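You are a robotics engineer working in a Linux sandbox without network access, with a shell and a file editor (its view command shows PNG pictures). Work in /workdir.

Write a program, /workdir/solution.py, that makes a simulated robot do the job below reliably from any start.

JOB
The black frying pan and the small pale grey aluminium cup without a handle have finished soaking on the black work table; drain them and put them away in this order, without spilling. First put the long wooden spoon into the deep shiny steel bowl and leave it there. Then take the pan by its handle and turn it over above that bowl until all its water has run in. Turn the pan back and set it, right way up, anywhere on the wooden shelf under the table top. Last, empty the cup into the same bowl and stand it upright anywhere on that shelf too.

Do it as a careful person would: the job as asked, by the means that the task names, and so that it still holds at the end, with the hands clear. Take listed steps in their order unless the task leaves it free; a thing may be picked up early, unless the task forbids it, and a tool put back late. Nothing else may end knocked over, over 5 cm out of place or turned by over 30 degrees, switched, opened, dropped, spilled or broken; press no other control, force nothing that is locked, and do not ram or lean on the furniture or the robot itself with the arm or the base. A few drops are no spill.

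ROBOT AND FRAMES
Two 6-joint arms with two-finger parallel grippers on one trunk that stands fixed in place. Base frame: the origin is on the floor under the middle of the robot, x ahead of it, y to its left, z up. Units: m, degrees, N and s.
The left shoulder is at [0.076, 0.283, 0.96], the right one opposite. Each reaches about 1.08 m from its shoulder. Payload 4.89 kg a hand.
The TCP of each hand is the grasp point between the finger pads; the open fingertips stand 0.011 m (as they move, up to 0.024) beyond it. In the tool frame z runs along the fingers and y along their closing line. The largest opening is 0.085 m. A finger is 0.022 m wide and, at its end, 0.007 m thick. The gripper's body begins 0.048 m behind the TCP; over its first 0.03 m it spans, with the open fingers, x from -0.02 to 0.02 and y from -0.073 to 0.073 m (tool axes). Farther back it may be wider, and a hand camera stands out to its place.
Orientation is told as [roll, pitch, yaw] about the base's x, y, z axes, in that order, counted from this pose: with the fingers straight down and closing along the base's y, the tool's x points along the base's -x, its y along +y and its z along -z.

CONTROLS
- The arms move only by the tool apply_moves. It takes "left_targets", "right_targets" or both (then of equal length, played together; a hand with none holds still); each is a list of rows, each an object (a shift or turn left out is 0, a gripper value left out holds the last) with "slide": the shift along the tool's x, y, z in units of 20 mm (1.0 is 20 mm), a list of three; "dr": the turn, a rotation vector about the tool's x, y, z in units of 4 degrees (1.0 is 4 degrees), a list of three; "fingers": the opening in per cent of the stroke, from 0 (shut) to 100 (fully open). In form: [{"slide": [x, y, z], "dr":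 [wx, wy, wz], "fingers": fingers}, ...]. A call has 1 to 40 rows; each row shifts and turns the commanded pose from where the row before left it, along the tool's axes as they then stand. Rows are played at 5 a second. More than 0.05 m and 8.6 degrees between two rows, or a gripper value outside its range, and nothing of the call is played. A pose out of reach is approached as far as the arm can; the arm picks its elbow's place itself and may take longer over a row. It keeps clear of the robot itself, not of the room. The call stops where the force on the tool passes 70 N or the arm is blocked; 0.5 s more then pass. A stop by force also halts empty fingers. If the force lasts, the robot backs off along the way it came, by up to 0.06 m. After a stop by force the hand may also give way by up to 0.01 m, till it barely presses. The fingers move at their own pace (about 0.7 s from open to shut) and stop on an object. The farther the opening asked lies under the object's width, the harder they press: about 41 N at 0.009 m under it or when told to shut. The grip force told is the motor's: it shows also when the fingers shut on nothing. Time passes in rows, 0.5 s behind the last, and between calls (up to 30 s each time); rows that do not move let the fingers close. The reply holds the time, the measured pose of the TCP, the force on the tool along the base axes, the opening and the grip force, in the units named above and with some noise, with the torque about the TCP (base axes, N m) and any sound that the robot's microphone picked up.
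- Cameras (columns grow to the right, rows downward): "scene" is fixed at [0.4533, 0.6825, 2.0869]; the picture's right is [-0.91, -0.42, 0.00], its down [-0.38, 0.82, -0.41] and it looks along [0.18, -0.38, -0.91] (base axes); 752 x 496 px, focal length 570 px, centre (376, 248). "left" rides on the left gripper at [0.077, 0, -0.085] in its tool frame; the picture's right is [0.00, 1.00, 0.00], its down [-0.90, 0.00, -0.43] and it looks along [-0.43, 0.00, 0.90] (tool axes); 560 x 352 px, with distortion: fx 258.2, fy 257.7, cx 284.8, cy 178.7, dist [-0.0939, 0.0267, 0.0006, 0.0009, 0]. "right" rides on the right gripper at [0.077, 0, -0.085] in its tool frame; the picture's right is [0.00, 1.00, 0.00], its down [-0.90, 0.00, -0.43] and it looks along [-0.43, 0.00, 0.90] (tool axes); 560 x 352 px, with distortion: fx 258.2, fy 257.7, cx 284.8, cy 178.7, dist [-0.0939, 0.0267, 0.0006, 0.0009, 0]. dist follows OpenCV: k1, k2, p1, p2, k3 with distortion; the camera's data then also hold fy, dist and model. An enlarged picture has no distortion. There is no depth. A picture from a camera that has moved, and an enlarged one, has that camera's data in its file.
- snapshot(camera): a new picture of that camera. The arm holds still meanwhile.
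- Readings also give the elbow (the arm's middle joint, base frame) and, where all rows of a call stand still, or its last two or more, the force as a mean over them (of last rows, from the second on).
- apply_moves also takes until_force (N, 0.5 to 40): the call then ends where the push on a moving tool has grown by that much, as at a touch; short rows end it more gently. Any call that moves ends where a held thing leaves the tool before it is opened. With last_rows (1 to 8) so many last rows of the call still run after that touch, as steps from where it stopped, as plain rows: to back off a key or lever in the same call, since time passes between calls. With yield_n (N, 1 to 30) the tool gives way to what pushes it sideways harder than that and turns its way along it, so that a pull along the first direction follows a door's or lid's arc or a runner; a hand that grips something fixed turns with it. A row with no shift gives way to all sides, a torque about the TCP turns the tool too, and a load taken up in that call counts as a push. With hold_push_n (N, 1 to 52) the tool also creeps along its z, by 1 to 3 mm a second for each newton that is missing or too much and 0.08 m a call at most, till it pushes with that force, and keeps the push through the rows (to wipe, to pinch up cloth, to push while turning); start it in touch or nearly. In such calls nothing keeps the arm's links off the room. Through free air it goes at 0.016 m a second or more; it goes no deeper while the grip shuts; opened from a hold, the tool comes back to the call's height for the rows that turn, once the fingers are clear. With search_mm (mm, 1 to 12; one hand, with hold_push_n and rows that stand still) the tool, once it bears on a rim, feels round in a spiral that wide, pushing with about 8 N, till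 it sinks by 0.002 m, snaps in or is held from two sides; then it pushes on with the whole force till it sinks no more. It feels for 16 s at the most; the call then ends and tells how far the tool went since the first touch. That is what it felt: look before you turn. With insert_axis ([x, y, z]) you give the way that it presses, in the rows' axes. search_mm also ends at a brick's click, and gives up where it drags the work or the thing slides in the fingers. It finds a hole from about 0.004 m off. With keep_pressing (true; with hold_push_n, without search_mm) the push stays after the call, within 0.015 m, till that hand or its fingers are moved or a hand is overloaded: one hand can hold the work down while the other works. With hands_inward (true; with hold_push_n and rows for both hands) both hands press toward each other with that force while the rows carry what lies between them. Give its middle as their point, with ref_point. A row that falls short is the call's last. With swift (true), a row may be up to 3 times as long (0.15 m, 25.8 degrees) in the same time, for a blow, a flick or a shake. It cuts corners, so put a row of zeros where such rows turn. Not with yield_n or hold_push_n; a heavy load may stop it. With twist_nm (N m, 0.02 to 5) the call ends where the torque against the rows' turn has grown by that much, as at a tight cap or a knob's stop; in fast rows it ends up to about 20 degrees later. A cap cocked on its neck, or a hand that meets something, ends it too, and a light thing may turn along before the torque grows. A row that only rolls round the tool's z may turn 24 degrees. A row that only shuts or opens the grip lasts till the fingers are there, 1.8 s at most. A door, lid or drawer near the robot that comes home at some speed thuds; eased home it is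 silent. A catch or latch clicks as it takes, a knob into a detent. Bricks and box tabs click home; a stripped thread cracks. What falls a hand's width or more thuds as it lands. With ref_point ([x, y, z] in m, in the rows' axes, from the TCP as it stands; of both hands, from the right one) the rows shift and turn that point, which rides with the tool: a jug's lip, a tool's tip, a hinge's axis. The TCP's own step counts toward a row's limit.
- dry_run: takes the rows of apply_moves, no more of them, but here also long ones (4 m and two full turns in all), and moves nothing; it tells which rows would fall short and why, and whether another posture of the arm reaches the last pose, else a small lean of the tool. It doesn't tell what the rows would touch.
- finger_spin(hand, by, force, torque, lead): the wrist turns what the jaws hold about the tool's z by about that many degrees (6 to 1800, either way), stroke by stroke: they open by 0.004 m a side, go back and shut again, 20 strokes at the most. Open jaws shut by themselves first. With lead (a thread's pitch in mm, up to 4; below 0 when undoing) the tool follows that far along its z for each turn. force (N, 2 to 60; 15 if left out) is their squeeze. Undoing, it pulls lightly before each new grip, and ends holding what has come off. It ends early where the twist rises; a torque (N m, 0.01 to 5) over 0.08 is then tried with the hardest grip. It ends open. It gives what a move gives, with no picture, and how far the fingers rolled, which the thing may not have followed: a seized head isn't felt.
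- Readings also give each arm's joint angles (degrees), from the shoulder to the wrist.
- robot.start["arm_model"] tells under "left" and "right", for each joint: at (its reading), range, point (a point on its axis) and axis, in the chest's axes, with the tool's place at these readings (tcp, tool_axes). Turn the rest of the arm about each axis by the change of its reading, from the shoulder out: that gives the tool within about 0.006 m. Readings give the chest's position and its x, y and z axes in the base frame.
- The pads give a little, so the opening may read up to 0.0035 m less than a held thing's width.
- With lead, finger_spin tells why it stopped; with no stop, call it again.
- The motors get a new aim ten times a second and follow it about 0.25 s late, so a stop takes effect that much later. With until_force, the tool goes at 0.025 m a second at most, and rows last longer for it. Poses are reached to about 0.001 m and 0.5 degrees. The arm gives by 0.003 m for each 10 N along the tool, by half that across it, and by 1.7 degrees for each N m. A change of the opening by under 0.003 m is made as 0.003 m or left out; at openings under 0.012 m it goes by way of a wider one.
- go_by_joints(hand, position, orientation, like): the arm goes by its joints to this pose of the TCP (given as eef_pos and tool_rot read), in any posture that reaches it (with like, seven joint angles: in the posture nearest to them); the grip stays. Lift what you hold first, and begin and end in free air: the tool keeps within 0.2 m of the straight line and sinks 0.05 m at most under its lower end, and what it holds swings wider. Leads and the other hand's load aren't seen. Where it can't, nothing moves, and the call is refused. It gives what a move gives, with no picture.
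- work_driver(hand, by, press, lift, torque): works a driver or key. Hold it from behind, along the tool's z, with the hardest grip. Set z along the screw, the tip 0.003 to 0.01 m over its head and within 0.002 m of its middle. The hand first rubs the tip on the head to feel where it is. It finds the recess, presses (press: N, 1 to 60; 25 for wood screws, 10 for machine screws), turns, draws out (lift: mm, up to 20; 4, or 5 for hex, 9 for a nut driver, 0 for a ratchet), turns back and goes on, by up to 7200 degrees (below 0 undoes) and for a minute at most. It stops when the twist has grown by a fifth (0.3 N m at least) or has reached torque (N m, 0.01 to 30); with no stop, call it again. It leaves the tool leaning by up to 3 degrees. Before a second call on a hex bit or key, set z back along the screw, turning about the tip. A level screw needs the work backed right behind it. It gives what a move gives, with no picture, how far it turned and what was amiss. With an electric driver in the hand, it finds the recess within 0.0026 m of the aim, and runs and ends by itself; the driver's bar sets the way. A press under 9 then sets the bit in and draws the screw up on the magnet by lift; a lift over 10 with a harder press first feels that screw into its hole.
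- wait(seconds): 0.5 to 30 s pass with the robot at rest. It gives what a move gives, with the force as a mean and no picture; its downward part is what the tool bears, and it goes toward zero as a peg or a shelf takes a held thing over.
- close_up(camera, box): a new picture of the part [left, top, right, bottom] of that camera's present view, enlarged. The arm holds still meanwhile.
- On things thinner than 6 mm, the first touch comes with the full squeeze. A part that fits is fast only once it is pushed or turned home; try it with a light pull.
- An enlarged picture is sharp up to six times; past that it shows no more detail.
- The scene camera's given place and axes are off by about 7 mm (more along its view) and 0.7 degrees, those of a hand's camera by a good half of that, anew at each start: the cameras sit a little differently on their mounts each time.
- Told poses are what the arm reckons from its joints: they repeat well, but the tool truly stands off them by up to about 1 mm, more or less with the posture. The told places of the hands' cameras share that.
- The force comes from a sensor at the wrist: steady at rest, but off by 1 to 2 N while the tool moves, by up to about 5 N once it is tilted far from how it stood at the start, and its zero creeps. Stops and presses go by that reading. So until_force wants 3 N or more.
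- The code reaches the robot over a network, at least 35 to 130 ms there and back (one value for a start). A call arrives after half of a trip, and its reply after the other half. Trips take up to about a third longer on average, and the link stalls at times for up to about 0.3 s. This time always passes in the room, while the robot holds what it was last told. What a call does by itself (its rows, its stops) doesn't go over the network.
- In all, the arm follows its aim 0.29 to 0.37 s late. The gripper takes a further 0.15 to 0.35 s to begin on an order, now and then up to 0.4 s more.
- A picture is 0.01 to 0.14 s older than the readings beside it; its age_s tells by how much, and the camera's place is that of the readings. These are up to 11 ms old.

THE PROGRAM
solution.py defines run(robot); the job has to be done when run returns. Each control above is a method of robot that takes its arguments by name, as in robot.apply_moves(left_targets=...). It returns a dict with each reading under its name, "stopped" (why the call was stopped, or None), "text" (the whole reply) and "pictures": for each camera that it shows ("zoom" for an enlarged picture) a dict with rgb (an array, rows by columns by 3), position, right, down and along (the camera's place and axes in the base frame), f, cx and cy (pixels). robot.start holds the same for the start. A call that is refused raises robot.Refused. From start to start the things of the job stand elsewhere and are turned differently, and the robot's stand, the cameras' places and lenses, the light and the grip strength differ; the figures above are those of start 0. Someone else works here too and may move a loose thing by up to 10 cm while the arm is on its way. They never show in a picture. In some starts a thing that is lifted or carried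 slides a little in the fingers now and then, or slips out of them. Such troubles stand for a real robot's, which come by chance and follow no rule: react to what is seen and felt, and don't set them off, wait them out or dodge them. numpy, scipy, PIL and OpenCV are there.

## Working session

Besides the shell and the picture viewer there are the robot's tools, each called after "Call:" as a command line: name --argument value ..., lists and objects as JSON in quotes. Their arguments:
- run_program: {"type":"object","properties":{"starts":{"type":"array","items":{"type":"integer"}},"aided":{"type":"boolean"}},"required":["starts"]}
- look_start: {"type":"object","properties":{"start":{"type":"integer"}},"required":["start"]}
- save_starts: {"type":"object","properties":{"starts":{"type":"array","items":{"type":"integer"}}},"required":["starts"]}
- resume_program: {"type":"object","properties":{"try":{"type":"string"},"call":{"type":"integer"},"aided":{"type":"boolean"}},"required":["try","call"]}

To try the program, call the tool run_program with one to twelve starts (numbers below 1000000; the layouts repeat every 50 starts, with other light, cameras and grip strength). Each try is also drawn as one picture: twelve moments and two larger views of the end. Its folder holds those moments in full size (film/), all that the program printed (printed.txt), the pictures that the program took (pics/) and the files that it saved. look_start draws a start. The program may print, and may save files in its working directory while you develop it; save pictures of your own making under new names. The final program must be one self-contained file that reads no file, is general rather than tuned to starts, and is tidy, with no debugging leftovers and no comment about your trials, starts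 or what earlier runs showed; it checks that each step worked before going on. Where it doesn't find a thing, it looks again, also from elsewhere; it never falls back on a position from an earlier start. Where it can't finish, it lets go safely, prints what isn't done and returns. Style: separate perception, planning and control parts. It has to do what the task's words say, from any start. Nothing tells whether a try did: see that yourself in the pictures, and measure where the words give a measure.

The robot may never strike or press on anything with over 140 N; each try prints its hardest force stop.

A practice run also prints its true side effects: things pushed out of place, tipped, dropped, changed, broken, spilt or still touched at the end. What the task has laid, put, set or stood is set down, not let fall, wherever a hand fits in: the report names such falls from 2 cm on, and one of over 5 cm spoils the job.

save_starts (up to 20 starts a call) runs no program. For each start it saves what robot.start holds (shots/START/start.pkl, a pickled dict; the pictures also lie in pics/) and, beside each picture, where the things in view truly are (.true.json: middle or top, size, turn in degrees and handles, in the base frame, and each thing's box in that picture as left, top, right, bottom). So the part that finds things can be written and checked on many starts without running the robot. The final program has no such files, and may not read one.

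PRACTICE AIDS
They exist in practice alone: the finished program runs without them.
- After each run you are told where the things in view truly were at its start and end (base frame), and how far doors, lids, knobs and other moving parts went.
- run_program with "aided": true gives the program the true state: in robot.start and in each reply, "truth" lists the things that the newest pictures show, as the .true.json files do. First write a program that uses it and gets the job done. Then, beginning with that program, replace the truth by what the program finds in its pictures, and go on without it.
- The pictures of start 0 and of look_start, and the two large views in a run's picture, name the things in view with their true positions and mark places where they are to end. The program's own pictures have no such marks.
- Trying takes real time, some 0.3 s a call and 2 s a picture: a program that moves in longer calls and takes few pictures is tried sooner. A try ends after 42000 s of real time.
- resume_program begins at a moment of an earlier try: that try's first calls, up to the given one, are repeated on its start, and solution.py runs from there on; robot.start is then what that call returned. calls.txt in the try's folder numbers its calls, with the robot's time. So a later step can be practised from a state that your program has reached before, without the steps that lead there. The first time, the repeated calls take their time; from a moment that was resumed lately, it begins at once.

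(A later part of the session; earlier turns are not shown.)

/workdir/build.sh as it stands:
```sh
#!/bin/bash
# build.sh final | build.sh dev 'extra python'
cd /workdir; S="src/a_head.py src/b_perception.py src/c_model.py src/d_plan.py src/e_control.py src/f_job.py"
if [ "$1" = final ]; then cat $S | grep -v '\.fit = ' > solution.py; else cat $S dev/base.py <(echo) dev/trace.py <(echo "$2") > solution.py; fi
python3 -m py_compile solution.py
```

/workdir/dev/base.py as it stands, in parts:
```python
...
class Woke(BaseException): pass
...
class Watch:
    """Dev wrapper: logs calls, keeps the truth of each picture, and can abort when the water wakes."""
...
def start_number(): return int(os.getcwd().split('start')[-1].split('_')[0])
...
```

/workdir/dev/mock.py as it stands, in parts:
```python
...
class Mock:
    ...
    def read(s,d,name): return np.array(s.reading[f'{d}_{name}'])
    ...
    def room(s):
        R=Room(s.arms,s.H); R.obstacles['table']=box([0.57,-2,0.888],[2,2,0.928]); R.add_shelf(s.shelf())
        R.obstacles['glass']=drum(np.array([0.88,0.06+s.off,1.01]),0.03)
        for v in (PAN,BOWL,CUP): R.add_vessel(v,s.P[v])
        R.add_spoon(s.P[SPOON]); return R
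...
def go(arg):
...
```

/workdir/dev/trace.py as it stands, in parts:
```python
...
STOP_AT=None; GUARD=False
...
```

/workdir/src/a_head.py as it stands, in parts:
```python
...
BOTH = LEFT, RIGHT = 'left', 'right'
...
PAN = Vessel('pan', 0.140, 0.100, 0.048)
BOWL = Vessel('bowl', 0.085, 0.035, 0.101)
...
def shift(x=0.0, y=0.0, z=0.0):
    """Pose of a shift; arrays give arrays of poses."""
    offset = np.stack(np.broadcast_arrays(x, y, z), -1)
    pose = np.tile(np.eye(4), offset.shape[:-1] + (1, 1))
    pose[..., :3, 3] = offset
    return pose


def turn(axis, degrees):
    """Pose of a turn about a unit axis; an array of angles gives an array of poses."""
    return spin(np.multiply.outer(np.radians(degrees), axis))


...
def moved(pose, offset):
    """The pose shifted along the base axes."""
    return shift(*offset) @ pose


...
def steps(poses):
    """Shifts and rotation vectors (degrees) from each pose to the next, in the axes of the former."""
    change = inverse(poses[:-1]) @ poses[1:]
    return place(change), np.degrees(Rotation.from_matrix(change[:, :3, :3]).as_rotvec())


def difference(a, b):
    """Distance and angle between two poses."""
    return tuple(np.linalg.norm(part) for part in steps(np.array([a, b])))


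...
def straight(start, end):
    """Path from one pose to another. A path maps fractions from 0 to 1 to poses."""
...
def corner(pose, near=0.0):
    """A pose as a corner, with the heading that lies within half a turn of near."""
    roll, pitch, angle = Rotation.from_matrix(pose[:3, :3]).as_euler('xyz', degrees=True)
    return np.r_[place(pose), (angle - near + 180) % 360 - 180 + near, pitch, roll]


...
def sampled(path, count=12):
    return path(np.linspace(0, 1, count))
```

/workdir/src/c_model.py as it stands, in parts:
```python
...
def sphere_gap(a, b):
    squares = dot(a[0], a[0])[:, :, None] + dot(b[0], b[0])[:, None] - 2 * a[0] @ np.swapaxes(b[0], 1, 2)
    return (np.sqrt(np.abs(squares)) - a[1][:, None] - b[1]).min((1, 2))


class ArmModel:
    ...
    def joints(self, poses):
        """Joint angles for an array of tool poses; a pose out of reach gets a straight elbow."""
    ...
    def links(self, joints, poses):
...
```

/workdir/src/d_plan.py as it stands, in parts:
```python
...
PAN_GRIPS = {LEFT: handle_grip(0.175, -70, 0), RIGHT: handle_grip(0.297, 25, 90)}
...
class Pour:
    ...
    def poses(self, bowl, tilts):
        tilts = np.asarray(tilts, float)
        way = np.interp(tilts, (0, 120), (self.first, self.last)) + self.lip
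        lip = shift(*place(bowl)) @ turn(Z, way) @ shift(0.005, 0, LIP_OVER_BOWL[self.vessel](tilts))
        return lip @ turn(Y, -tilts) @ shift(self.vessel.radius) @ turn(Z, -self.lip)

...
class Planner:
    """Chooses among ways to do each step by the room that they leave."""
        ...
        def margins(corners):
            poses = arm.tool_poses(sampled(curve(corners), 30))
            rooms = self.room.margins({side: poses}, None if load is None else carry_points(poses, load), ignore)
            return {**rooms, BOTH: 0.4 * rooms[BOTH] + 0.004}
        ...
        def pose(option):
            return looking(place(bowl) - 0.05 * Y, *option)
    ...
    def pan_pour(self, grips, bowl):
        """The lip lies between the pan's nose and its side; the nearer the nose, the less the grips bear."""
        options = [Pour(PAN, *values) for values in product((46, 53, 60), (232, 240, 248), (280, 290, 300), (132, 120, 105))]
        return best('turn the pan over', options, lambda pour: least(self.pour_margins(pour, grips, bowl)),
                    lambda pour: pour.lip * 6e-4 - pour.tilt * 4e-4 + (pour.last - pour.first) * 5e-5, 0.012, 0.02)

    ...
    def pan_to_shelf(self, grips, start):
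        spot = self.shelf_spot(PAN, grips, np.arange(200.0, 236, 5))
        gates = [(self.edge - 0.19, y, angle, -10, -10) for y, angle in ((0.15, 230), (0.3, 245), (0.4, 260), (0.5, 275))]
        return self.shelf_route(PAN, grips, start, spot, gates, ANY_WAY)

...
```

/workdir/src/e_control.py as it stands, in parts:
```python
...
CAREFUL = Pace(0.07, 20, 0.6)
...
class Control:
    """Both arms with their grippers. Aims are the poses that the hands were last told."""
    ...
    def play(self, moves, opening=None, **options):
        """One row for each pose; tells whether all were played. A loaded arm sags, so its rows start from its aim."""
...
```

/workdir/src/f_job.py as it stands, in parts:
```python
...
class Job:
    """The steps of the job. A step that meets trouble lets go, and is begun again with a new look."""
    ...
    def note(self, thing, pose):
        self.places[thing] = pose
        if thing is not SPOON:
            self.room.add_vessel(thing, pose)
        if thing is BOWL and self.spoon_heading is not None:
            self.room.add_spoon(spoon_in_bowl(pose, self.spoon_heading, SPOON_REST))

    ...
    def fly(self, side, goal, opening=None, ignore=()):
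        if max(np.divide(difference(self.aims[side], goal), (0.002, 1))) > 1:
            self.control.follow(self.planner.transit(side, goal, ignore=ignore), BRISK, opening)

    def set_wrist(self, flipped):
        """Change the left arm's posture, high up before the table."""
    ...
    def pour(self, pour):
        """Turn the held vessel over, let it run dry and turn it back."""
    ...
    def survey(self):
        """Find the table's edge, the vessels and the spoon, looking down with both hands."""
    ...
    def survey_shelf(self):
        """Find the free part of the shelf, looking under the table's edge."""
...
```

View /workdir/v/a.jpg

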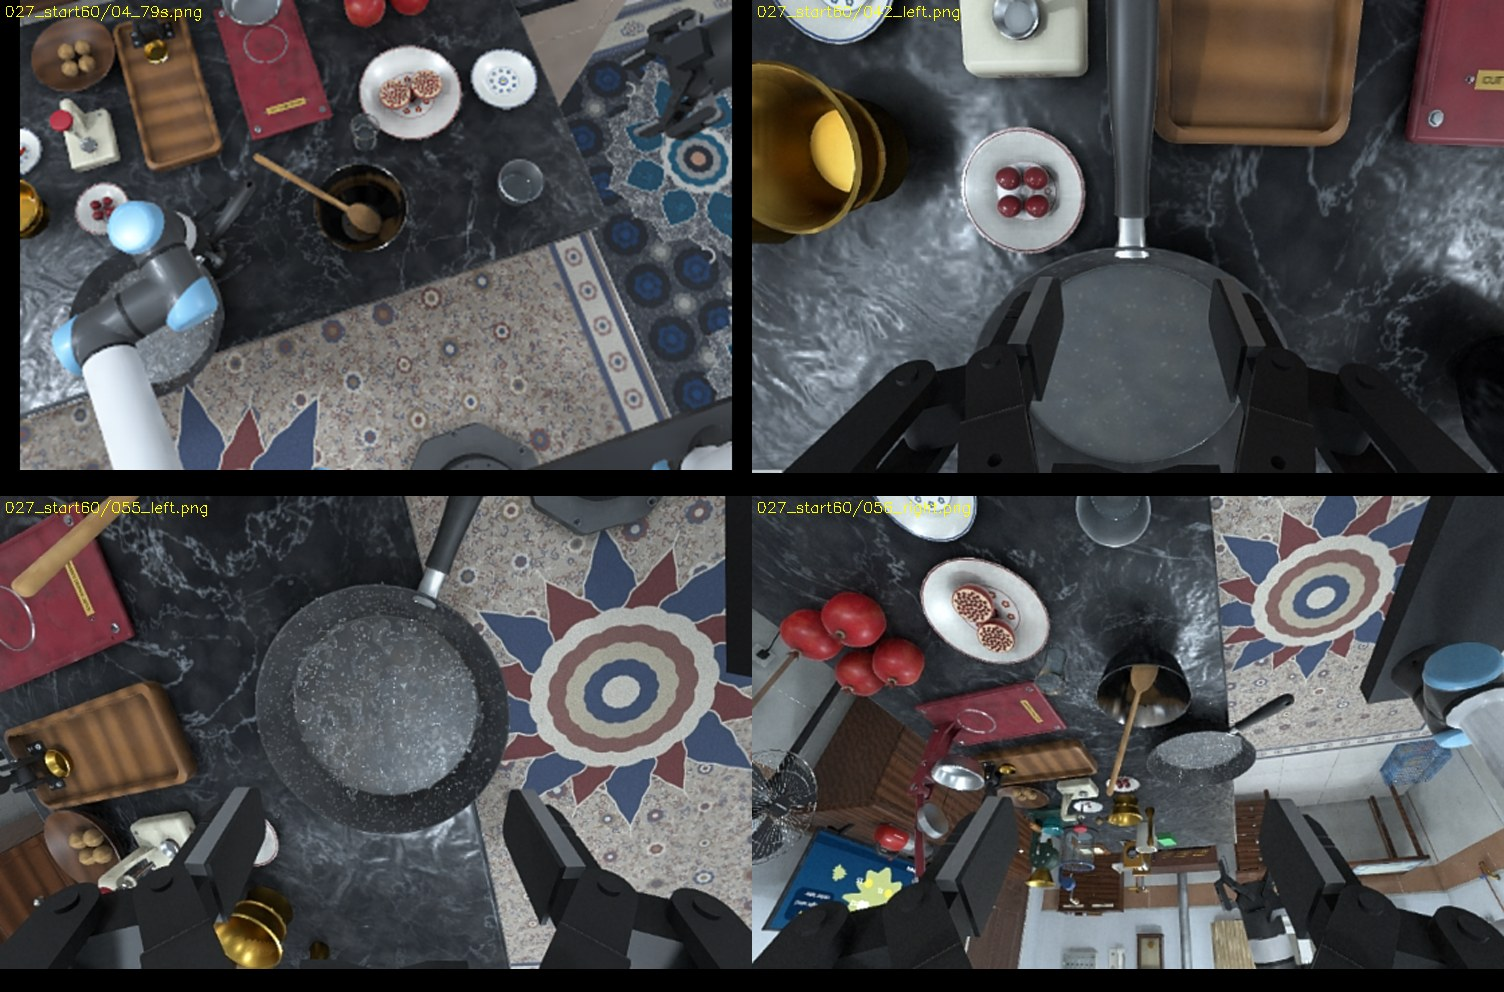

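```bash
cd /workdir; cat > /tmp/t7.py <<'EOF'
import sys; a=sys.argv[1:]; __name__='x'
exec(open('/workdir/dev/mock.py').read())
def pairs(P,moves):
    L={}; J={}
    for d in BOTH:
        J[d]=P.arms[d].joints(moves[d]); L[d]=P.arms[d].links(J[d],moves[d])
    R={(x,y):sphere_gap(L[LEFT][x],L[RIGHT][y]) for x in L[LEFT] for y in L[RIGHT]}
    for k,v in R.items():
        if v.min()<0.08: print('  L',k[0],'R',k[1],(v*1000).round().astype(int),file=sys.stderr)
    for k,v in P.room.margins(moves).items():
        if v.min()<0.05 and k!=BOTH: print('  ',k,(v*1000).round().astype(int),file=sys.stderr)
    return J
class Stop(BaseException): pass
_f=Planner.pan_to_shelf
def f(s,grips,start):
    r=_f(s,grips,start); poses=sampled(r,20); J=pairs(s,{d:poses@g for d,g in grips.items()})
    if k=='21': print(np.c_[[corner(p,240) for p in poses]*np.array([1000,1000,1000,1,1,1]),J[LEFT],J[RIGHT]].round().astype(int),file=sys.stderr)
    if k=='29':
        pan=shift(0.6336,0.532,0.976)@turn(Z,-116); print('lift',file=sys.stderr)
        for pan in (pan,shift(0.66,0.52,0.976)@turn(Z,-130)): print(pairs(s,{d:pan@g@shift(z=np.linspace(-0.07,0,4)) for d,g in PAN_GRIPS.items()}),file=sys.stderr)
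    raise Stop
Planner.pan_to_shelf=f
for k in a:
    print(k,file=sys.stderr)
    try: go((int(k),'n'))
    except Stop: pass
EOF
OMP_NUM_THREADS=1 python3 /tmp/t7.py 21 3 0 29
```

```text
21
  L hand R hand [45 45 45 45 45 45 45 45 45 45 45 45 45 45 45 45 45 45 45 45]
   ('left', 'joints') [86 69 69 77 68 57 51 48 48 47 44 40 41 52 62 47 41 39 42 46]
   ('left', 'stand') [105 105 105 105 105 105 105 105 105 105  89  50  44  90 105 105 105 105 105 105]
   ('left', 'pan') [250 141  96  93  82  71  68  69  78  83  97 124 134 129 109  81  62  29  -2 -32]
   ('right', 'itself') [57 60 63 64 64 64 64 64 63 64 65 57 48 56 65 71 73 74 74 72]
   ('right', 'pan') [452 301 202 142  98  61  38  36  54  84 122 170 205 217 227 247 276 300 292 284]
   ('right', 'table') [214 246 256 248 215 176 141 102  66  42  46  69 107 137 149 166 178 169 156 139]
[[ 732   99 1145  248    0    0   40   29   72    5 -127  104   -9   -1  104  121   39  -69]
 [ 574  282 1138  260   -5   -5   37    6   97   -1 -135  114   11    0   99  118   44  -59]
 [ 463  410 1118  269   -8   -8   30  -10  112   -8 -136  121   27    8   91  119   48  -50]
 [ 400  482 1084  274   -9  -10   22  -21  123  -10 -132  122   35   14   86  121   50  -46]
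 [ 383  500 1037  275  -10  -10   19  -22  130   -4 -130  122   37   18   88  126   50  -45]
 [ 385  499  989  276  -10  -10   19  -18  135    5 -130  122   37   20   92  132   50  -46]
 [ 391  498  944  276  -10  -11   19  -12  139   14 -130  123   36   23   95  137   50  -47]
 [ 400  495  904  277  -10  -11   19   -5  140   22 -130  124   35   27   95  139   49  -49]
 [ 414  490  867  277  -11  -12   19    3  140   28 -130  124   34   30   95  141   49  -50]
 [ 442  474  833  273  -11  -12   19   10  140   37 -127  122   33   31  100  149   49  -48]
 [ 486  443  802  265  -10  -11   18   17  142   49 -118  117   31   32  109  165   52  -39]
 [ 546  397  773  251   -8   -9   13   25  144   64 -102  109   31   35  119  188   58  -25]
 [ 615  343  745  234   -6   -7    3   36  144   76  -76  102   35   42  124  210   72   -8]
 [ 672  307  713  221   -4   -5   -6   46  138   82  -55   96   41   50  120  220   87    4]
 [ 713  291  676  213   -3   -3  -12   54  130   83  -41   94   45   58  113  221   98   11]
 [ 737  295  635  209   -2   -2  -15   62  123   84  -33   92   48   66  104  220  104   14]
 [ 754  309  594  208   -1   -1  -18   70  117   86  -30   92   48   73   96  220  105   14]
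 [ 777  310  560  207    0   -1  -17   75  110   86  -30   93   48   79   90  219  106   13]
 [ 807  299  533  206    0    0  -15   79  103   83  -31   94   45   83   84  219  105   12]
 [ 845  275  513  205    0    0  -12   82   94   78  -33   95   42   86   81  218  104   11]]
3
  L hand R hand [45 45 45 45 45 45 45 45 45 45 45 45 45 45 45 45 45 45 45 45]
   ('left', 'joints') [89 71 70 79 66 55 47 42 41 40 41 43 49 59 71 82 77 73 66 61]
   ('left', 'stand') [105 105 105 105 105 105 105 105 105 105  85  47  46  87 105 105 105 105 105 105]
   ('left', 'pan') [255 143  93  88  82  71  70  70  78  85  95 124 119 105  95  69  30  -2 -30 -56]
   ('left', 'table') [158 181 204 219 205 182 164 148 130 110  91  86  98 111 136 113  95  78  60  41]
   ('left', 'right leg') [239 289 352 402 400 378 359 341 323 296 259 212 160 122 100  95 100  92  73  47]
   ('right', 'itself') [56 60 63 64 65 65 65 64 64 64 65 58 45 43 48 54 57 58 57 55]
   ('right', 'pan') [501 319 206 143 103  69  46  38  49  79 116 170 220 247 265 282 303 292 285 286]
   ('right', 'table') [214 242 249 246 219 184 152 115  78  49  40  46  74  99 116 143 140 132 117 100]
0
  L hand R hand [45 45 45 45 45 45 45 45 45 45 45 45 45 45 45 45 45 45 45 45]
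   ('left', 'joints') [74 60 63 76 67 56 49 46 46 46 44 40 40 49 63 51 41 41 49 61]
   ('left', 'itself') [58 45 46 59 63 63 63 63 64 67 72 82 84 72 61 55 52 52 54 58]
   ('left', 'stand') [105 105 105 105 105 105 105 105 105 105  97  56  39  77 105 105 105 105 105 105]
   ('left', 'pan') [240 123  87 114 112 100  98  94  89  91  93 109 128 140 111  91  76  38  15 -10]
   ('left', 'table') [158 192 214 224 206 182 163 146 127 109  93  90 100 115 140 137 117  97  73  49]
   ('right', 'itself') [56 59 62 64 65 65 64 64 64 64 65 58 47 52 62 69 72 72 70 63]
   ('right', 'pan') [475 284 173 122  82  38   0 -26   0  16  45  95 139 164 186 217 244 236 219 207]
   ('right', 'table') [214 246 256 250 219 183 149 112  76  49  44  65 101 134 151 171 182 170 150 121]
29
  L hand R hand [45 45 45 45 45 45 45 45 45 45 45 45 45 45 45 45 45 45 45 45]
   ('left', 'joints') [84 67 65 72 69 61 54 48 43 40 40 42 49 58 68 76 64 60 67 61]
   ('left', 'itself') [64 52 49 55 57 56 57 60 63 67 72 80 86 83 73 64 59 57 59 64]
   ('left', 'stand') [105 105 105 105 105 105 105 105 105 105  79  45  45  85 105 105 105 105 105 105]
   ('left', 'bowl') [160 122 132 165 167 161 157 155 153 143 130 125 127 138 160 161 127  93  55  29]
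   ('left', 'pan') [247 137  85  78  67  57  60  68  86  95 104 126 118 109 104  82  63  40   6 -54]
   ('left', 'table') [158 187 205 208 183 154 136 128 122 112 100  92  96  98 119 127 116  94  66  40]
   ('left', 'right leg') [256 302 356 394 385 363 346 334 324 304 269 219 162 123 101 100 111 105  81  47]
   ('right', 'itself') [57 60 62 63 63 63 63 63 63 64 65 57 46 43 50 57 63 64 61 55]
   ('right', 'bowl') [339 228 175 153 122  80  50  43  44  54  81 130 172 186 189 188 195 214 244 289]
   ('right', 'pan') [449 297 193 127  77  33   4  13  42  62 106 164 215 238 245 245 252 279 287 281]
   ('right', 'table') [215 240 245 232 193 150 114  83  55  40  41  50  71  93 102 118 138 139 122  99]
lift
  L hand R hand [124  98  71  45]
   ('left', 'joints') [22 29 35 42]
   ('left', 'itself') [14 35 57 68]
   ('left', 'pan') [ 29  10  -7 -15]
   ('left', 'table') [76 55 34 17]
   ('right', 'bowl') [63 51 42 35]
   ('right', 'pan') [ 33  10 -12 -26]
{'left': array([[-43.989, -22.623, 152.925,  33.922, -39.783,  96.384],
       [-37.049, -15.901, 149.74 ,  38.23 , -46.685,  97.441],
       [-31.95 , -10.407, 146.489,  40.888, -51.761,  98.075],
       [-27.996,  -5.712, 143.182,  42.532, -55.699,  98.508]]), 'right': array([[ 40.3  ,  23.659, 102.809, 177.015,  71.276, -14.798],
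       [ 41.057,  26.935, 100.233, 177.875,  71.861, -14.292],
       [ 41.767,  30.179,  97.487, 178.517,  72.411, -13.821],
       [ 42.434,  33.397,  94.568, 178.948,  72.929, -13.38 ]])}
  L hand R hand [124  98  71  45]
   ('left', 'joints') [-3 11 24 35]
   ('left', 'itself') [44 46 48 51]
   ('left', 'pan') [ 49  27   7 -10]
   ('left', 'table') [82 61 41 23]
   ('right', 'pan') [ 29   6 -17 -31]
{'left': array([[-62.398,  -7.037, 145.964,  19.292,  -8.268,  71.917],
       [-54.576,  -8.447, 145.356,  31.528, -15.552,  86.453],
       [-47.921,  -6.049, 143.416,  36.443, -22.038,  91.152],
       [-42.229,  -3.013, 140.99 ,  39.161, -27.646,  93.473]]), 'right': array([[ 51.101,  25.228, 100.847, 179.069,  90.879,   0.662],
       [ 51.065,  28.409,  98.283, 179.687,  90.851,   0.641],
       [ 51.032,  31.569,  95.548, 180.112,  90.824,   0.621],
       [ 51.001,  34.715,  92.638, 180.349,  90.799,   0.602]])}
```

```bash
cd /workdir; cat > dev/x9.py <<'EOF'
GUARD=True; K=start_number(); _run2=run
def txt(r): return [l for l in r['text'].split('\n') if not l.startswith(('left_','right_','chest','t:'))]
def rows_of(start,poses): return [{'slide':(a/0.02).tolist(),'dr':(b/4).tolist()} for a,b in zip(*steps(np.concatenate([[start],poses])))]
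if K==79:
    _ft=Control.feel_towards
    def ft(s,goals,force):
        if len(goals)==2:
            print('pre',[(np.round(difference(s.aims[d],s.pose(d)),4),s.read(d,'joint angles')) for d in BOTH])
            print('dry',txt(s.robot.dry_run(**{d+'_targets':rows_of(s.pose(d),sampled(straight(s.aims[d],goals[d]),10)[1:]) for d in goals})))
        r=_ft(s,goals,force)
        if len(goals)==2: print(s.reading['text']); raise Woke()
        return r
    Control.feel_towards=ft
    _ps=Planner.pan_slide
    def ps(s,places):
        g,p=_ps(s,places); print('slide goal',corner(p([1])[0]),'edge',s.edge); return g,p
    Planner.pan_slide=ps
if K==60:
    _tk=Job.take
    def tk(s,thing,*a):
        if thing is PAN: W.verbose=('left',)
        return _tk(s,thing,*a)
    Job.take=tk; STOP_AT='lift_pan'
def run(robot):
    global W
    if K<100: return _run2(robot)
    W=Watch(robot,False); J=Job(W); J.survey(); J.survey_shelf(); P=J.planner; C=J.control
    J.spoon_heading=50; J.note(BOWL,J.places[BOWL]); pour=P.pan_pour(PAN_GRIPS,J.places[BOWL])
    start=moved(pour.poses(J.places[BOWL],[0])[0],0.04*Z); J.set_wrist(True)
    for d,g in PAN_GRIPS.items(): J.fly(d,start@g@shift(z=-0.07),0.03)
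    C.go({d:start@g for d,g in PAN_GRIPS.items()},CAREFUL)
    path=P.pan_to_shelf(PAN_GRIPS,start); poses=sampled(path,40)[1:]
    t=time.time(); r=W.dry_run(**{d+'_targets':rows_of(C.pose(d),poses@g) for d,g in PAN_GRIPS.items()}); print('dry',time.time()-t,{k:v for k,v in r.items() if k not in('text','pictures','truth')},r['text'])
    for part in np.array_split(np.arange(100),20):
        moves={d:sampled(path,100)[part]@g for d,g in PAN_GRIPS.items()}; t=W.t
        C.play(moves); print(part[-1],f'{W.t-t:.1f}',corner(sampled(path,100)[part[-1]],240).round(2),*[f"{d[0]} {difference(C.aims[d],C.pose(d))[0]*1000:.0f}mm {difference(C.aims[d],C.pose(d))[1]:.1f} {C.read(d,'joint angles').round().astype(int).tolist()}" for d in BOTH],txt(C.reading)[:3])
        if max(difference(C.aims[d],C.pose(d))[0] for d in BOTH)>0.02: break
EOF
./build.sh dev "$(cat dev/x9.py)"
```

```text
(no output)
```

Call:
run_program --starts '[79,60,121,103]' --aided true

```text
start 79: the program ran to its end; ended at 116 s after 57 calls; force stops 0; side effects: none; picture: runs/028_start79/film.png
truly, at the start (base frame, m): wooden spoon middle [0.731, 0.5, 0.984], turned -90.0 degrees; deep steel bowl middle [0.656, 0.235, 0.978], turned -1.0 degrees; frying pan middle [0.818, 0.5, 0.971], turned 0.0 degrees; aluminium cup middle [0.742, 0.073, 0.968], turned 21.0 degrees
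truly, at the end (base frame, m): wooden spoon middle [0.704, 0.287, 1.033], turned -132.0 degrees; deep steel bowl middle [0.654, 0.232, 0.978], turned -2.0 degrees; frying pan middle [0.596, 0.453, 0.971], turned -116.0 degrees; aluminium cup middle [0.742, 0.073, 0.968], turned 21.0 degrees; tea glass middle [0.88, 0.06, 0.969], turned -90.0 degrees
truly, parts that move: cherry stoner plunger slides from 0 (shut) to 22 (open) mm: -0 at the start, -0 to -0 on the way, -0 at the end; nutcracker lever turns from 0 (shut) to 80 (open) degrees: 0 at the start, 0 to 0 on the way, 0 at the end
51.8,  33.5, -39.1,  95.9])), (array([0.001, 0.311]), array([ 40.4,  23.8,   0. , 102.7, 177.2,  71.4, -14.9]))]
dry ['every row is in reach']
SHORT left [0.068 0.582] ["left hand out of reach, approached as far as the arm can: row 1 (row 1: the arm would meet the robot's body; short by 0.007 m and 1.0 degrees)", "left joints allow a turn about the tool's z of: [270.0, -80.0]", "right joints allow a turn about the tool's z of: [190.0, -160.0]"]
  row 0 18 [[-44.3, -22.2, 0.0, 152.1, 34.1, -39.3, 96.4], [40.4, 24.2, 0.0, 102.2, 177.0, 71.6, -14.2]] [[-42.0, -21.0, 152.0, 35.0, -41.0, 97.0], [-41.0, -20.0, 152.0, 36.0, -42.0, 97.0], [-40.0, -19.0, 151.0, 36.0, -43.0, 97.0]] {'joints': [0.024, 0.025, 0.026], 'itself': [0.019, 0.022, 0.026], 'pan': [0.037, 0.033, 0.03], 'table': [0.076, 0.073, 0.069], 'right': [0.08, 0.08, 0.08]}
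SHORT right [0.067 0.457] ["left hand out of reach, approached as far as the arm can: row 1 (row 1: the arm would meet the robot's body; short by 0.007 m and 1.0 degrees)", "left joints allow a turn about the tool's z of: [270.0, -80.0]", "right joints allow a turn about the tool's z of: [190.0, -160.0]"]
  row 0 18 [[-44.3, -22.2, 0.0, 152.1, 34.1, -39.3, 96.4], [40.4, 24.2, 0.0, 102.2, 177.0, 71.6, -14.2]] [[40.0, 24.0, 102.0, 177.0, 72.0, -15.0], [41.0, 25.0, 102.0, 177.0, 72.0, -14.0], [41.0, 25.0, 101.0, 177.0, 72.0, -14.0]] {'itself': [0.073, 0.073, 0.073], 'bowl': [0.056, 0.054, 0.052], 'pan': [0.025, 0.021, 0.018], 'right': [0.094, 0.091, 0.088]}
t: 115.6
left_eef_pos: [0.487, 0.3875, 0.9877]
left_tool_rot: [86.3, -10.9, -95.9]
left_wrist_force: [-2.0, 2.5, 1.9]
left_wrist_torque: [0.03, 0.2, -0.25]
left_opening: 0.046
left_grasp_force: 0.1
left_joint angles: [-44.3, -22.2, 0.0, 152.1, 34.1, -39.3, 96.4]
left_elbow: [-0.0501, 0.3028, 1.3529]
left hand out of reach, approached as far as the arm can: row 1 (row 1: the arm would meet the robot's body; short by 0.007 m and 1.0 degrees)
right_eef_pos: [0.4797, 0.2138, 1.0461]
right_tool_rot: [0.5, -52.9, 63.1]
right_wrist_force: [1.6, -0.9, -2.6]
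right_wrist_torque: [0.31, -0.01, 0.26]
right_opening: 0.0464
right_grasp_force: 0.0
right_joint angles: [40.4, 24.2, 0.0, 102.2, 177.0, 71.6, -14.2]
right_elbow: [0.188, -0.3019, 1.3482]
left joints allow a turn about the tool's z of: [270.0, -80.0]
right joints allow a turn about the tool's z of: [190.0, -160.0]
chest position: [-0.0001, 0.0002, 0.96]
chest axes: [[1.0, 0.0, 0.0], [0.0, 1.0, 0.0], [0.0, 0.0, 1.0]]
ENDED
real 311 sim 116

start 60: the program ran to its end; ended at 97 s after 49 calls; force stops 0; side effects: none; picture: runs/028_start60/film.png
truly, at the start (base frame, m): wooden spoon middle [0.731, 0.5, 0.984], turned -90.0 degrees; deep steel bowl middle [0.723, 0.116, 0.978], turned -163.0 degrees; frying pan middle [0.818, 0.5, 0.971], turned 0.0 degrees; aluminium cup middle [0.685, -0.183, 0.968], turned 173.0 degrees
truly, at the end (base frame, m): wooden spoon middle [0.769, 0.176, 1.034], turned -128.0 degrees; deep steel bowl middle [0.725, 0.117, 0.978], turned -162.0 degrees; frying pan middle [0.604, 0.384, 0.971], turned -127.0 degrees; aluminium cup middle [0.685, -0.183, 0.968], turned 173.0 degrees; sour cherry middle [0.893, 0.578, 0.942], turned -90.0 degrees
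truly, parts that move: cherry stoner plunger slides from 0 (shut) to 22 (open) mm: -0 at the start, -0 to -0 on the way, -0 at the end; press lever turns from 0 (shut) to 62 (open) degrees: 0 at the start, 0 to 0 on the way, 0 at the end; nutcracker lever turns from 0 (shut) to 80 (open) degrees: 0 at the start, 0 to 0 on the way, 0 at the end
fit_spoon fit0.50 [0, -7, -2] h-0.1 p0.0 r0.0 cpu0.0
   t=24 #14 fit_spoon fit0.65 [0, -2, 0] h-0.3 p0.0 r0.0 cpu0.1
   t=30 #16 take l F[-1.2, 0.0, -0.8] o10.8 g42
   t=32 #18 carry l F[-0.8, 0.1, -2.6] o10.8 g42
   t=36 #21 find_vessel bowl ['hand'] d0.61 fit0.34 [0.72  0.111 1.029] [-3, -5, 0] h0.0 p0.0 r0.0 cpu0.1
   t=39 #22 carry l F[0.0, 1.1, 0.8] o10.8 g43
  #24 apply t=42.6 real=9/3.3 | l F[0.1, 0.8, 0.6] T[-0.17, 0.09, -0.01] o10.8 stopped in row 12 (left hand): the force on the tool changed by as much as was asked; the commanded pose now lies on the row's line, as far along as the tool got
   t=43 #25 find_vessel bowl ['hand'] d0.61 fit0.34 [0.72  0.111 1.029] [-3, -5, 0] h0.0 p0.0 r0.0 cpu0.1
   t=47 #28 fit_spoon fit0.51 [-4, -3, 4] h-0.9 p4.6 r0.0 cpu0.1
   t=47 #28 put_spoon_into_bowl done
   t=47 #29 find_vessel bowl ['hand'] d0.61 fit0.37 [0.722 0.113 1.029] [-3, -4, 0] h0.0 p0.0 r0.0 cpu0.1
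   t=51 #31 find_vessel pan ['hand'] d0.36 fit0.43 [0.729 0.497 0.976] [-1, -3, 0] h-0.1 p0.0 r0.0 cpu0.1
   t=51 #32 find_vessel bowl ['hand'] d0.61 fit0.40 [0.722 0.113 1.029] [-3, -4, 0] h0.0 p0.0 r0.0 cpu0.1
   t=51 #33 find_vessel cup ['hand'] d0.45 fit0.47 [ 0.682 -0.185  1.008] [-3, -2, 0] h0.0 p0.0 r0.0 cpu0.1
   t=62 #36 find_vessel pan ['hand'] d0.32 fit0.34 [0.727 0.499 0.976] [-3, -1, 0] h0.0 p0.0 r0.0 cpu0.1
  #38 apply t=68.7 real=7/3.4 | l F[-0.4, 0.2, 0.0] T[-0.05, -0.05, 0.01] o55.2 
  #39 apply t=70.7 real=6/2.0 | l F[-0.4, 0.7, 0.0] T[-0.08, -0.15, 0.1] o24.5 
   t=71 #39 take l F[-0.4, 0.7, 0.0] o24.5 g43 | in hand [[3, 0, 0], [3, -1, 0]] tilt0 foot0.928
  #41 apply t=79.7 real=27/9.0 | l F[-1.4, 0.3, -0.7] T[-0.2, 0.29, 0.28] o24.5 
  #42 apply t=89.1 real=28/9.4 | l F[-0.5, 0.9, -0.8] T[0.04, 0.06, 0.22] o24.5 
   t=89 #42 carry l F[-0.5, 0.9, -0.8] o24.5 g43 | in hand [[5, -3, 1], [5, 4, 2]] tilt0 foot0.928
  #44 apply t=91.4 real=8/2.3 | l F[0.2, 0.0, -0.5] T[0.0, 0.03, 0.02] o54.7 
  #45 apply t=94.3 real=10/2.9 | l F[0.0, -0.1, -0.9] T[0.0, 0.01, 0.0] o54.7 
  #46 apply t=96.7 real=8/2.4 | l F[-0.6, 0.2, -1.0] T[-0.05, -0.11, 0.02] o85.2 
   t=97 #47 find_vessel pan ['hand'] d0.38 fit0.42 [0.658 0.456 0.976] [1, 2, 0] h-0.3 p0.0 r0.0 cpu0.1
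   t=97 #48 find_vessel bowl ['hand'] d0.61 fit0.40 [0.722 0.113 1.029] [-3, -4, 0] h0.0 p0.0 r0.0 cpu0.1
   t=97 #49 find_vessel cup ['hand'] d0.45 fit0.47 [ 0.682 -0.185  1.008] [-3, -2, 0] h0.0 p0.0 r0.0 cpu0.1
   t=97 #49 turn_pan done
STOP at lift_pan 49 real 252
ENDED
real 252 sim 97

start 121: the program ran to its end; ended at 66 s after 33 calls; force stops 0; side effects: none; picture: runs/028_start121/film.png
truly, at the start (base frame, m): wooden spoon middle [0.731, 0.5, 0.984], turned -90.0 degrees; deep steel bowl middle [0.672, 0.233, 0.978], turned -10.0 degrees; frying pan middle [0.818, 0.5, 0.971], turned 0.0 degrees; aluminium cup middle [0.629, -0.188, 0.968], turned -2.0 degrees
truly, at the end (base frame, m): wooden spoon middle [0.731, 0.5, 0.984], turned -90.0 degrees; deep steel bowl middle [0.672, 0.233, 0.978], turned -10.0 degrees; frying pan middle [0.818, 0.5, 0.971], turned 0.0 degrees; work table shelf top [1.0, 0.59, 0.425], turned -90.0 degrees; aluminium cup middle [0.629, -0.188, 0.968], turned -2.0 degrees
 about the tool's z of: [290.0, -60.0]", "right joints allow a turn about the tool's z of: [210.0, -130.0]"]
59 1.7 [  0.55   0.39   0.77 250.63  -7.59  -7.97] l 1mm 0.3 [15, 27, 0, 143, 66, -104, 109] r 1mm 0.3 [30, 35, 0, 120, 190, 58, -26] ["left joints allow a turn about the tool's z of: [280.0, -60.0]", "right joints allow a turn about the tool's z of: [200.0, -150.0]"]
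64 1.7 [  0.62   0.34   0.74 237.29  -5.39  -5.76] l 1mm 0.2 [9, 38, 0, 141, 77, -85, 104] r 0mm 0.3 [31, 42, 0, 124, 210, 68, -14] ["left joints allow a turn about the tool's z of: [270.0, -70.0]", "right joints allow a turn about the tool's z of: [190.0, -160.0]"]
69 1.8 [  0.67   0.31   0.71 227.39  -3.62  -3.95] l 1mm 0.2 [2, 47, 0, 136, 84, -69, 100] r 0mm 0.3 [35, 51, 0, 122, 221, 78, -5] ["left joints allow a turn about the tool's z of: [270.0, -70.0]", "right joints allow a turn about the tool's z of: [180.0, -170.0]"]
74 1.7 [  0.7    0.29   0.67 220.94  -2.28  -2.56] l 1mm 0.2 [-3, 56, 0, 130, 88, -58, 98] r 1mm 0.4 [38, 59, 0, 116, 226, 86, 0] ["left joints allow a turn about the tool's z of: [270.0, -70.0]", "right joints allow a turn about the tool's z of: [170.0, -170.0]"]
79 1.7 [  0.73   0.3    0.63 217.94  -1.37  -1.57] l 0mm 0.3 [-7, 64, 0, 125, 91, -50, 97] r 1mm 0.1 [40, 67, 0, 108, 227, 91, 3] ["left joints allow a turn about the tool's z of: [270.0, -70.0]", "right joints allow a turn about the tool's z of: [170.0, -170.0]"]
84 1.8 [  0.75   0.31   0.59 216.9   -0.78  -0.89] l 1mm 0.2 [-10, 71, 0, 119, 93, -47, 97] r 1mm 0.2 [41, 73, 0, 101, 226, 93, 4] ["left joints allow a turn about the tool's z of: [270.0, -70.0]", "right joints allow a turn about the tool's z of: [170.0, -170.0]"]
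89 1.7 [  0.77   0.31   0.56 216.06  -0.35  -0.4 ] l 1mm 0.3 [-10, 76, 0, 112, 91, -46, 97] r 0mm 0.3 [40, 78, 0, 94, 225, 93, 3] ["left joints allow a turn about the tool's z of: [270.0, -70.0]", "right joints allow a turn about the tool's z of: [170.0, -170.0]"]
94 1.7 [  0.8    0.3    0.53 215.43  -0.09  -0.1 ] l 0mm 0.5 [-9, 79, 0, 105, 88, -46, 97] r 1mm 0.2 [38, 82, 0, 90, 225, 92, 2] ["left joints allow a turn about the tool's z of: [270.0, -70.0]", "right joints allow a turn about the tool's z of: [170.0, -170.0]"]
99 1.9 [  0.84   0.28   0.51 215.     0.     0.  ] l 1mm 0.1 [-5, 82, 0, 97, 83, -50, 98] r 0mm 0.2 [34, 85, 0, 86, 224, 89, -1] ["left joints allow a turn about the tool's z of: [270.0, -70.0]", "right joints allow a turn about the tool's z of: [170.0, -170.0]"]

start 103: the program crashed; ended at 32 s after 14 calls; force stops 0; side effects: none; picture: runs/028_start103/film.png
truly, at the start (base frame, m): wooden spoon middle [0.731, 0.5, 0.984], turned -90.0 degrees; deep steel bowl middle [0.717, 0.196, 0.978], turned 155.0 degrees; frying pan middle [0.818, 0.5, 0.971], turned 0.0 degrees; aluminium cup middle [0.657, -0.13, 0.968], turned 71.0 degrees
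truly, at the end (base frame, m): wooden spoon middle [0.731, 0.5, 0.984], turned -90.0 degrees; deep steel bowl middle [0.717, 0.196, 0.978], turned 155.0 degrees; frying pan middle [0.818, 0.5, 0.971], turned 0.0 degrees; work table shelf top [1.0, 0.59, 0.425], turned -90.0 degrees; aluminium cup middle [0.657, -0.13, 0.968], turned 71.0 degrees; tea glass middle [0.88, 0.06, 0.969], turned -90.0 degrees; pomegranate half middle [0.95, -0.094, 0.947], turned -90.0 degrees; pomegranate half middle [0.95, -0.026, 0.947], turned -90.0 degrees; pomegranate plate middle [0.95, -0.06, 0.939], turned -90.0 degrees; side plate middle [0.92, -0.255, 0.937], turned -90.0 degrees
   t=2 #3 fit_spoon fit0.56 [3, -1, -3] h1.2 p-1.1 r0.0 cpu1.0
   t=2 #3 find_vessel cup ['hand', 'hand'] d0.52 fit0.48 [ 0.66  -0.132  1.008] [3, -2, 0] h0.0 p0.0 r0.0 cpu0.3
   t=2 #3 find_vessel pan ['hand', 'hand'] d0.55 fit0.29 [0.73  0.499 0.976] [0, -1, 0] h1.3 p0.0 r0.0 cpu0.5
   t=2 #3 find_vessel bowl ['hand', 'hand'] d0.51 fit0.37 [0.72  0.197 1.029] [3, 1, 0] h0.0 p0.0 r0.0 cpu0.4
   t=2 #3 aim_error 0.41 [-0.779 -0.412  0.012 -0.01 ] cpu0.2
   t=9 #5 find_vessel bowl ['hand'] d0.61 fit0.41 [0.719 0.198 1.029] [2, 2, 0] h0.0 p0.0 r0.0 cpu0.1
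   t=12 #7 find_shelf 0.722 0.111 1.076 [[[0.84, 0.66], [2.0, 1.06]]] cpu0.0
dry 5.531849145889282 {'stopped': None, 'every row is in reach': ''} every row is in reach
Traceback (most recent call last):
  File "solution.py", line 1786, in run
    C.play(moves); print(part[-1],f'{W.t-t:.1f}',corner(sampled(path,100)[part[-1]],240).round(2),*[f"{d[0]} {difference(C.aims[d],C.pose(d))[0]*1000:.0f}mm {difference(C.aims[d],C.pose(d))[1]:.1f} {C.read(d,'joint angles').round().astype(int).tolist()}" for d in BOTH],txt(C.reading)[:3])
    ~~~~~~^^^^^^^
  File "solution.py", line 1732, in _pl
    r=_play(s,moves,*a,**k)
  File "solution.py", line 1134, in play
    self.reading = self.robot.apply_moves(**targets, **options)
                   ~~~~~~~~~~~~~~~~~~~~~~^^^^^^^^^^^^^^^^^^^^^^
  File "solution.py", line 1662, in call
    t0=time.time(); rep=getattr(s.r,name)(**kw); real=time.time()-t0; s.n+=1; s.note(rep)
                        ~~~~~~~~~~~~~~~~~^^^^^^
Refused: row 2 steps farther than a row can; nothing moved
```

```bash
cd /workdir; sed -n 7,24p runs/028_start121/printed.txt | cut -c1-420 | sed 's/"left joints allow.*//' ; grep -n "slide goal\|find_vessel pan\|carry l\|take l" runs/028_start79/printed.txt | cut -c1-170
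```

```text
   t=12 #7 find_shelf 0.714 0.115 1.075 [[[0.83, 0.65], [2.0, 1.06]]] cpu0.0
dry 6.372385501861572 {'stopped': None, 'every row is in reach': ''} every row is in reach
4 5.1 [  0.6    0.25   1.14 257.8   -3.63  -3.63] l 0mm 0.5 [38, 10, 0, 94, 2, -134, 112] r 0mm 0.2 [7, -1, 0, 102, 119, 43, -60] [
9 1.7 [  0.48   0.38   1.13 266.95  -7.02  -7.03] l 1mm 0.5 [33, -6, 0, 109, -7, -137, 120] r 0mm 0.3 [24, 5, 0, 94, 120, 48, -51] [
14 1.7 [  0.41   0.47   1.1  272.65  -9.14  -9.16] l 1mm 0.5 [25, -19, 0, 120, -10, -134, 122] r 0mm 0.2 [34, 12, 0, 88, 121, 50, -46] [
19 1.7 [  0.38   0.5    1.06 274.9   -9.98 -10.02] l 1mm 0.3 [20, -24, 0, 128, -8, -130, 123] r 0mm 0.1 [38, 16, 0, 88, 125, 51, -44] [
24 1.8 [  0.38   0.5    1.01 275.01 -10.04 -10.11] l 1mm 0.3 [19, -22, 0, 134, -1, -130, 122] r 0mm 0.2 [38, 18, 0, 92, 131, 51, -44] [
29 1.7 [  0.38   0.5    0.97 275.32 -10.22 -10.32] l 1mm 0.2 [20, -18, 0, 138, 8, -130, 123] r 0mm 0.4 [38, 20, 0, 94, 135, 51, -45] [
34 1.7 [  0.38   0.5    0.93 275.89 -10.53 -10.69] l 1mm 0.4 [19, -12, 0, 141, 17, -130, 123] r 1mm 0.2 [37, 24, 0, 96, 139, 50, -46] [
39 1.8 [  0.39   0.5    0.89 276.71 -10.99 -11.21] l 1mm 0.4 [18, -6, 0, 142, 23, -129, 124] r 1mm 0.2 [36, 27, 0, 96, 140, 50, -48] [
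44 1.7 [  0.41   0.49   0.86 276.15 -11.24 -11.53] l 1mm 0.3 [18, 2, 0, 142, 30, -129, 124] r 1mm 0.3 [35, 30, 0, 96, 142, 50, -49] [
49 1.7 [  0.44   0.47   0.83 271.63 -10.76 -11.1 ] l 1mm 0.2 [18, 10, 0, 142, 40, -125, 121] r 0mm 0.4 [33, 31, 0, 102, 152, 50, -45] [
54 1.8 [  0.49   0.44   0.8  263.12  -9.54  -9.91] l 1mm 0.5 [18, 18, 0, 142, 51, -117, 116] r 0mm 0.4 [31, 32, 0, 111, 167, 53, -38] [
59 1.7 [  0.55   0.39   0.77 250.63  -7.59  -7.97] l 1mm 0.3 [15, 27, 0, 143, 66, -104, 109] r 1mm 0.3 [30, 35, 0, 120, 190, 58, -26] [
64 1.7 [  0.62   0.34   0.74 237.29  -5.39  -5.76] l 1mm 0.2 [9, 38, 0, 141, 77, -85, 104] r 0mm 0.3 [31, 42, 0, 124, 210, 68, -14] [
69 1.8 [  0.67   0.31   0.71 227.39  -3.62  -3.95] l 1mm 0.2 [2, 47, 0, 136, 84, -69, 100] r 0mm 0.3 [35, 51, 0, 122, 221, 78, -5] [
74 1.7 [  0.7    0.29   0.67 220.94  -2.28  -2.56] l 1mm 0.2 [-3, 56, 0, 130, 88, -58, 98] r 1mm 0.4 [38, 59, 0, 116, 226, 86, 0] [
79 1.7 [  0.73   0.3    0.63 217.94  -1.37  -1.57] l 0mm 0.3 [-7, 64, 0, 125, 91, -50, 97] r 1mm 0.1 [40, 67, 0, 108, 227, 91, 3] [
4:   t=2 #3 find_vessel pan ['hand', 'hand'] d0.55 fit0.22 [0.728 0.497 0.976] [-2, -3, 0] h1.2 p0.0 r0.0 cpu0.5
13:slide goal [   0.664    0.526    0.976 -125.       0.       0.   ] edge 0.573710241968417
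18:   t=29 #16 take l F[0.0, -0.1, 0.3] o10.6 g24
19:   t=32 #18 carry l F[-0.3, -0.1, -0.8] o10.6 g25
21:   t=39 #22 carry l F[-1.1, 1.2, 0.5] o10.6 g25
27:   t=50 #31 find_vessel pan ['hand'] d0.36 fit0.41 [0.729 0.5   0.976] [-1, 0, 0] h0.0 p0.0 r0.0 cpu0.1
30:slide goal [   0.664    0.526    0.976 -125.       0.       0.   ] edge 0.573710241968417
31:   t=62 #36 find_vessel pan ['hand'] d0.33 fit0.33 [0.728 0.499 0.976] [-2, -1, 0] h0.6 p0.0 r0.0 cpu0.1
32:   t=70 #39 take l F[-0.2, 0.6, 0.8] o23.9 g25 | in hand [[2, 0, 0], [2, -2, 0]] tilt0 foot0.928
33:slide goal [   0.664    0.526    0.976 -125.       0.       0.   ] edge 0.573710241968417
34:   t=90 #43 carry l F[-0.9, 1.9, -0.5] o26.2 g25 | in hand [[10, -14, 0], [9, 11, 0]] tilt0 foot0.928
35:   t=97 #48 find_vessel pan ['hand'] d0.38 fit0.34 [0.635 0.532 0.976] [1, 0, 0] h-0.2 p0.0 r0.0 cpu0.1
39:   t=114 #55 find_vessel pan ['scene'] d1.33 fit0.40 [0.636 0.531 0.976] [1, -2, 0] h0.2 p0.0 r0.0 cpu0.1
```

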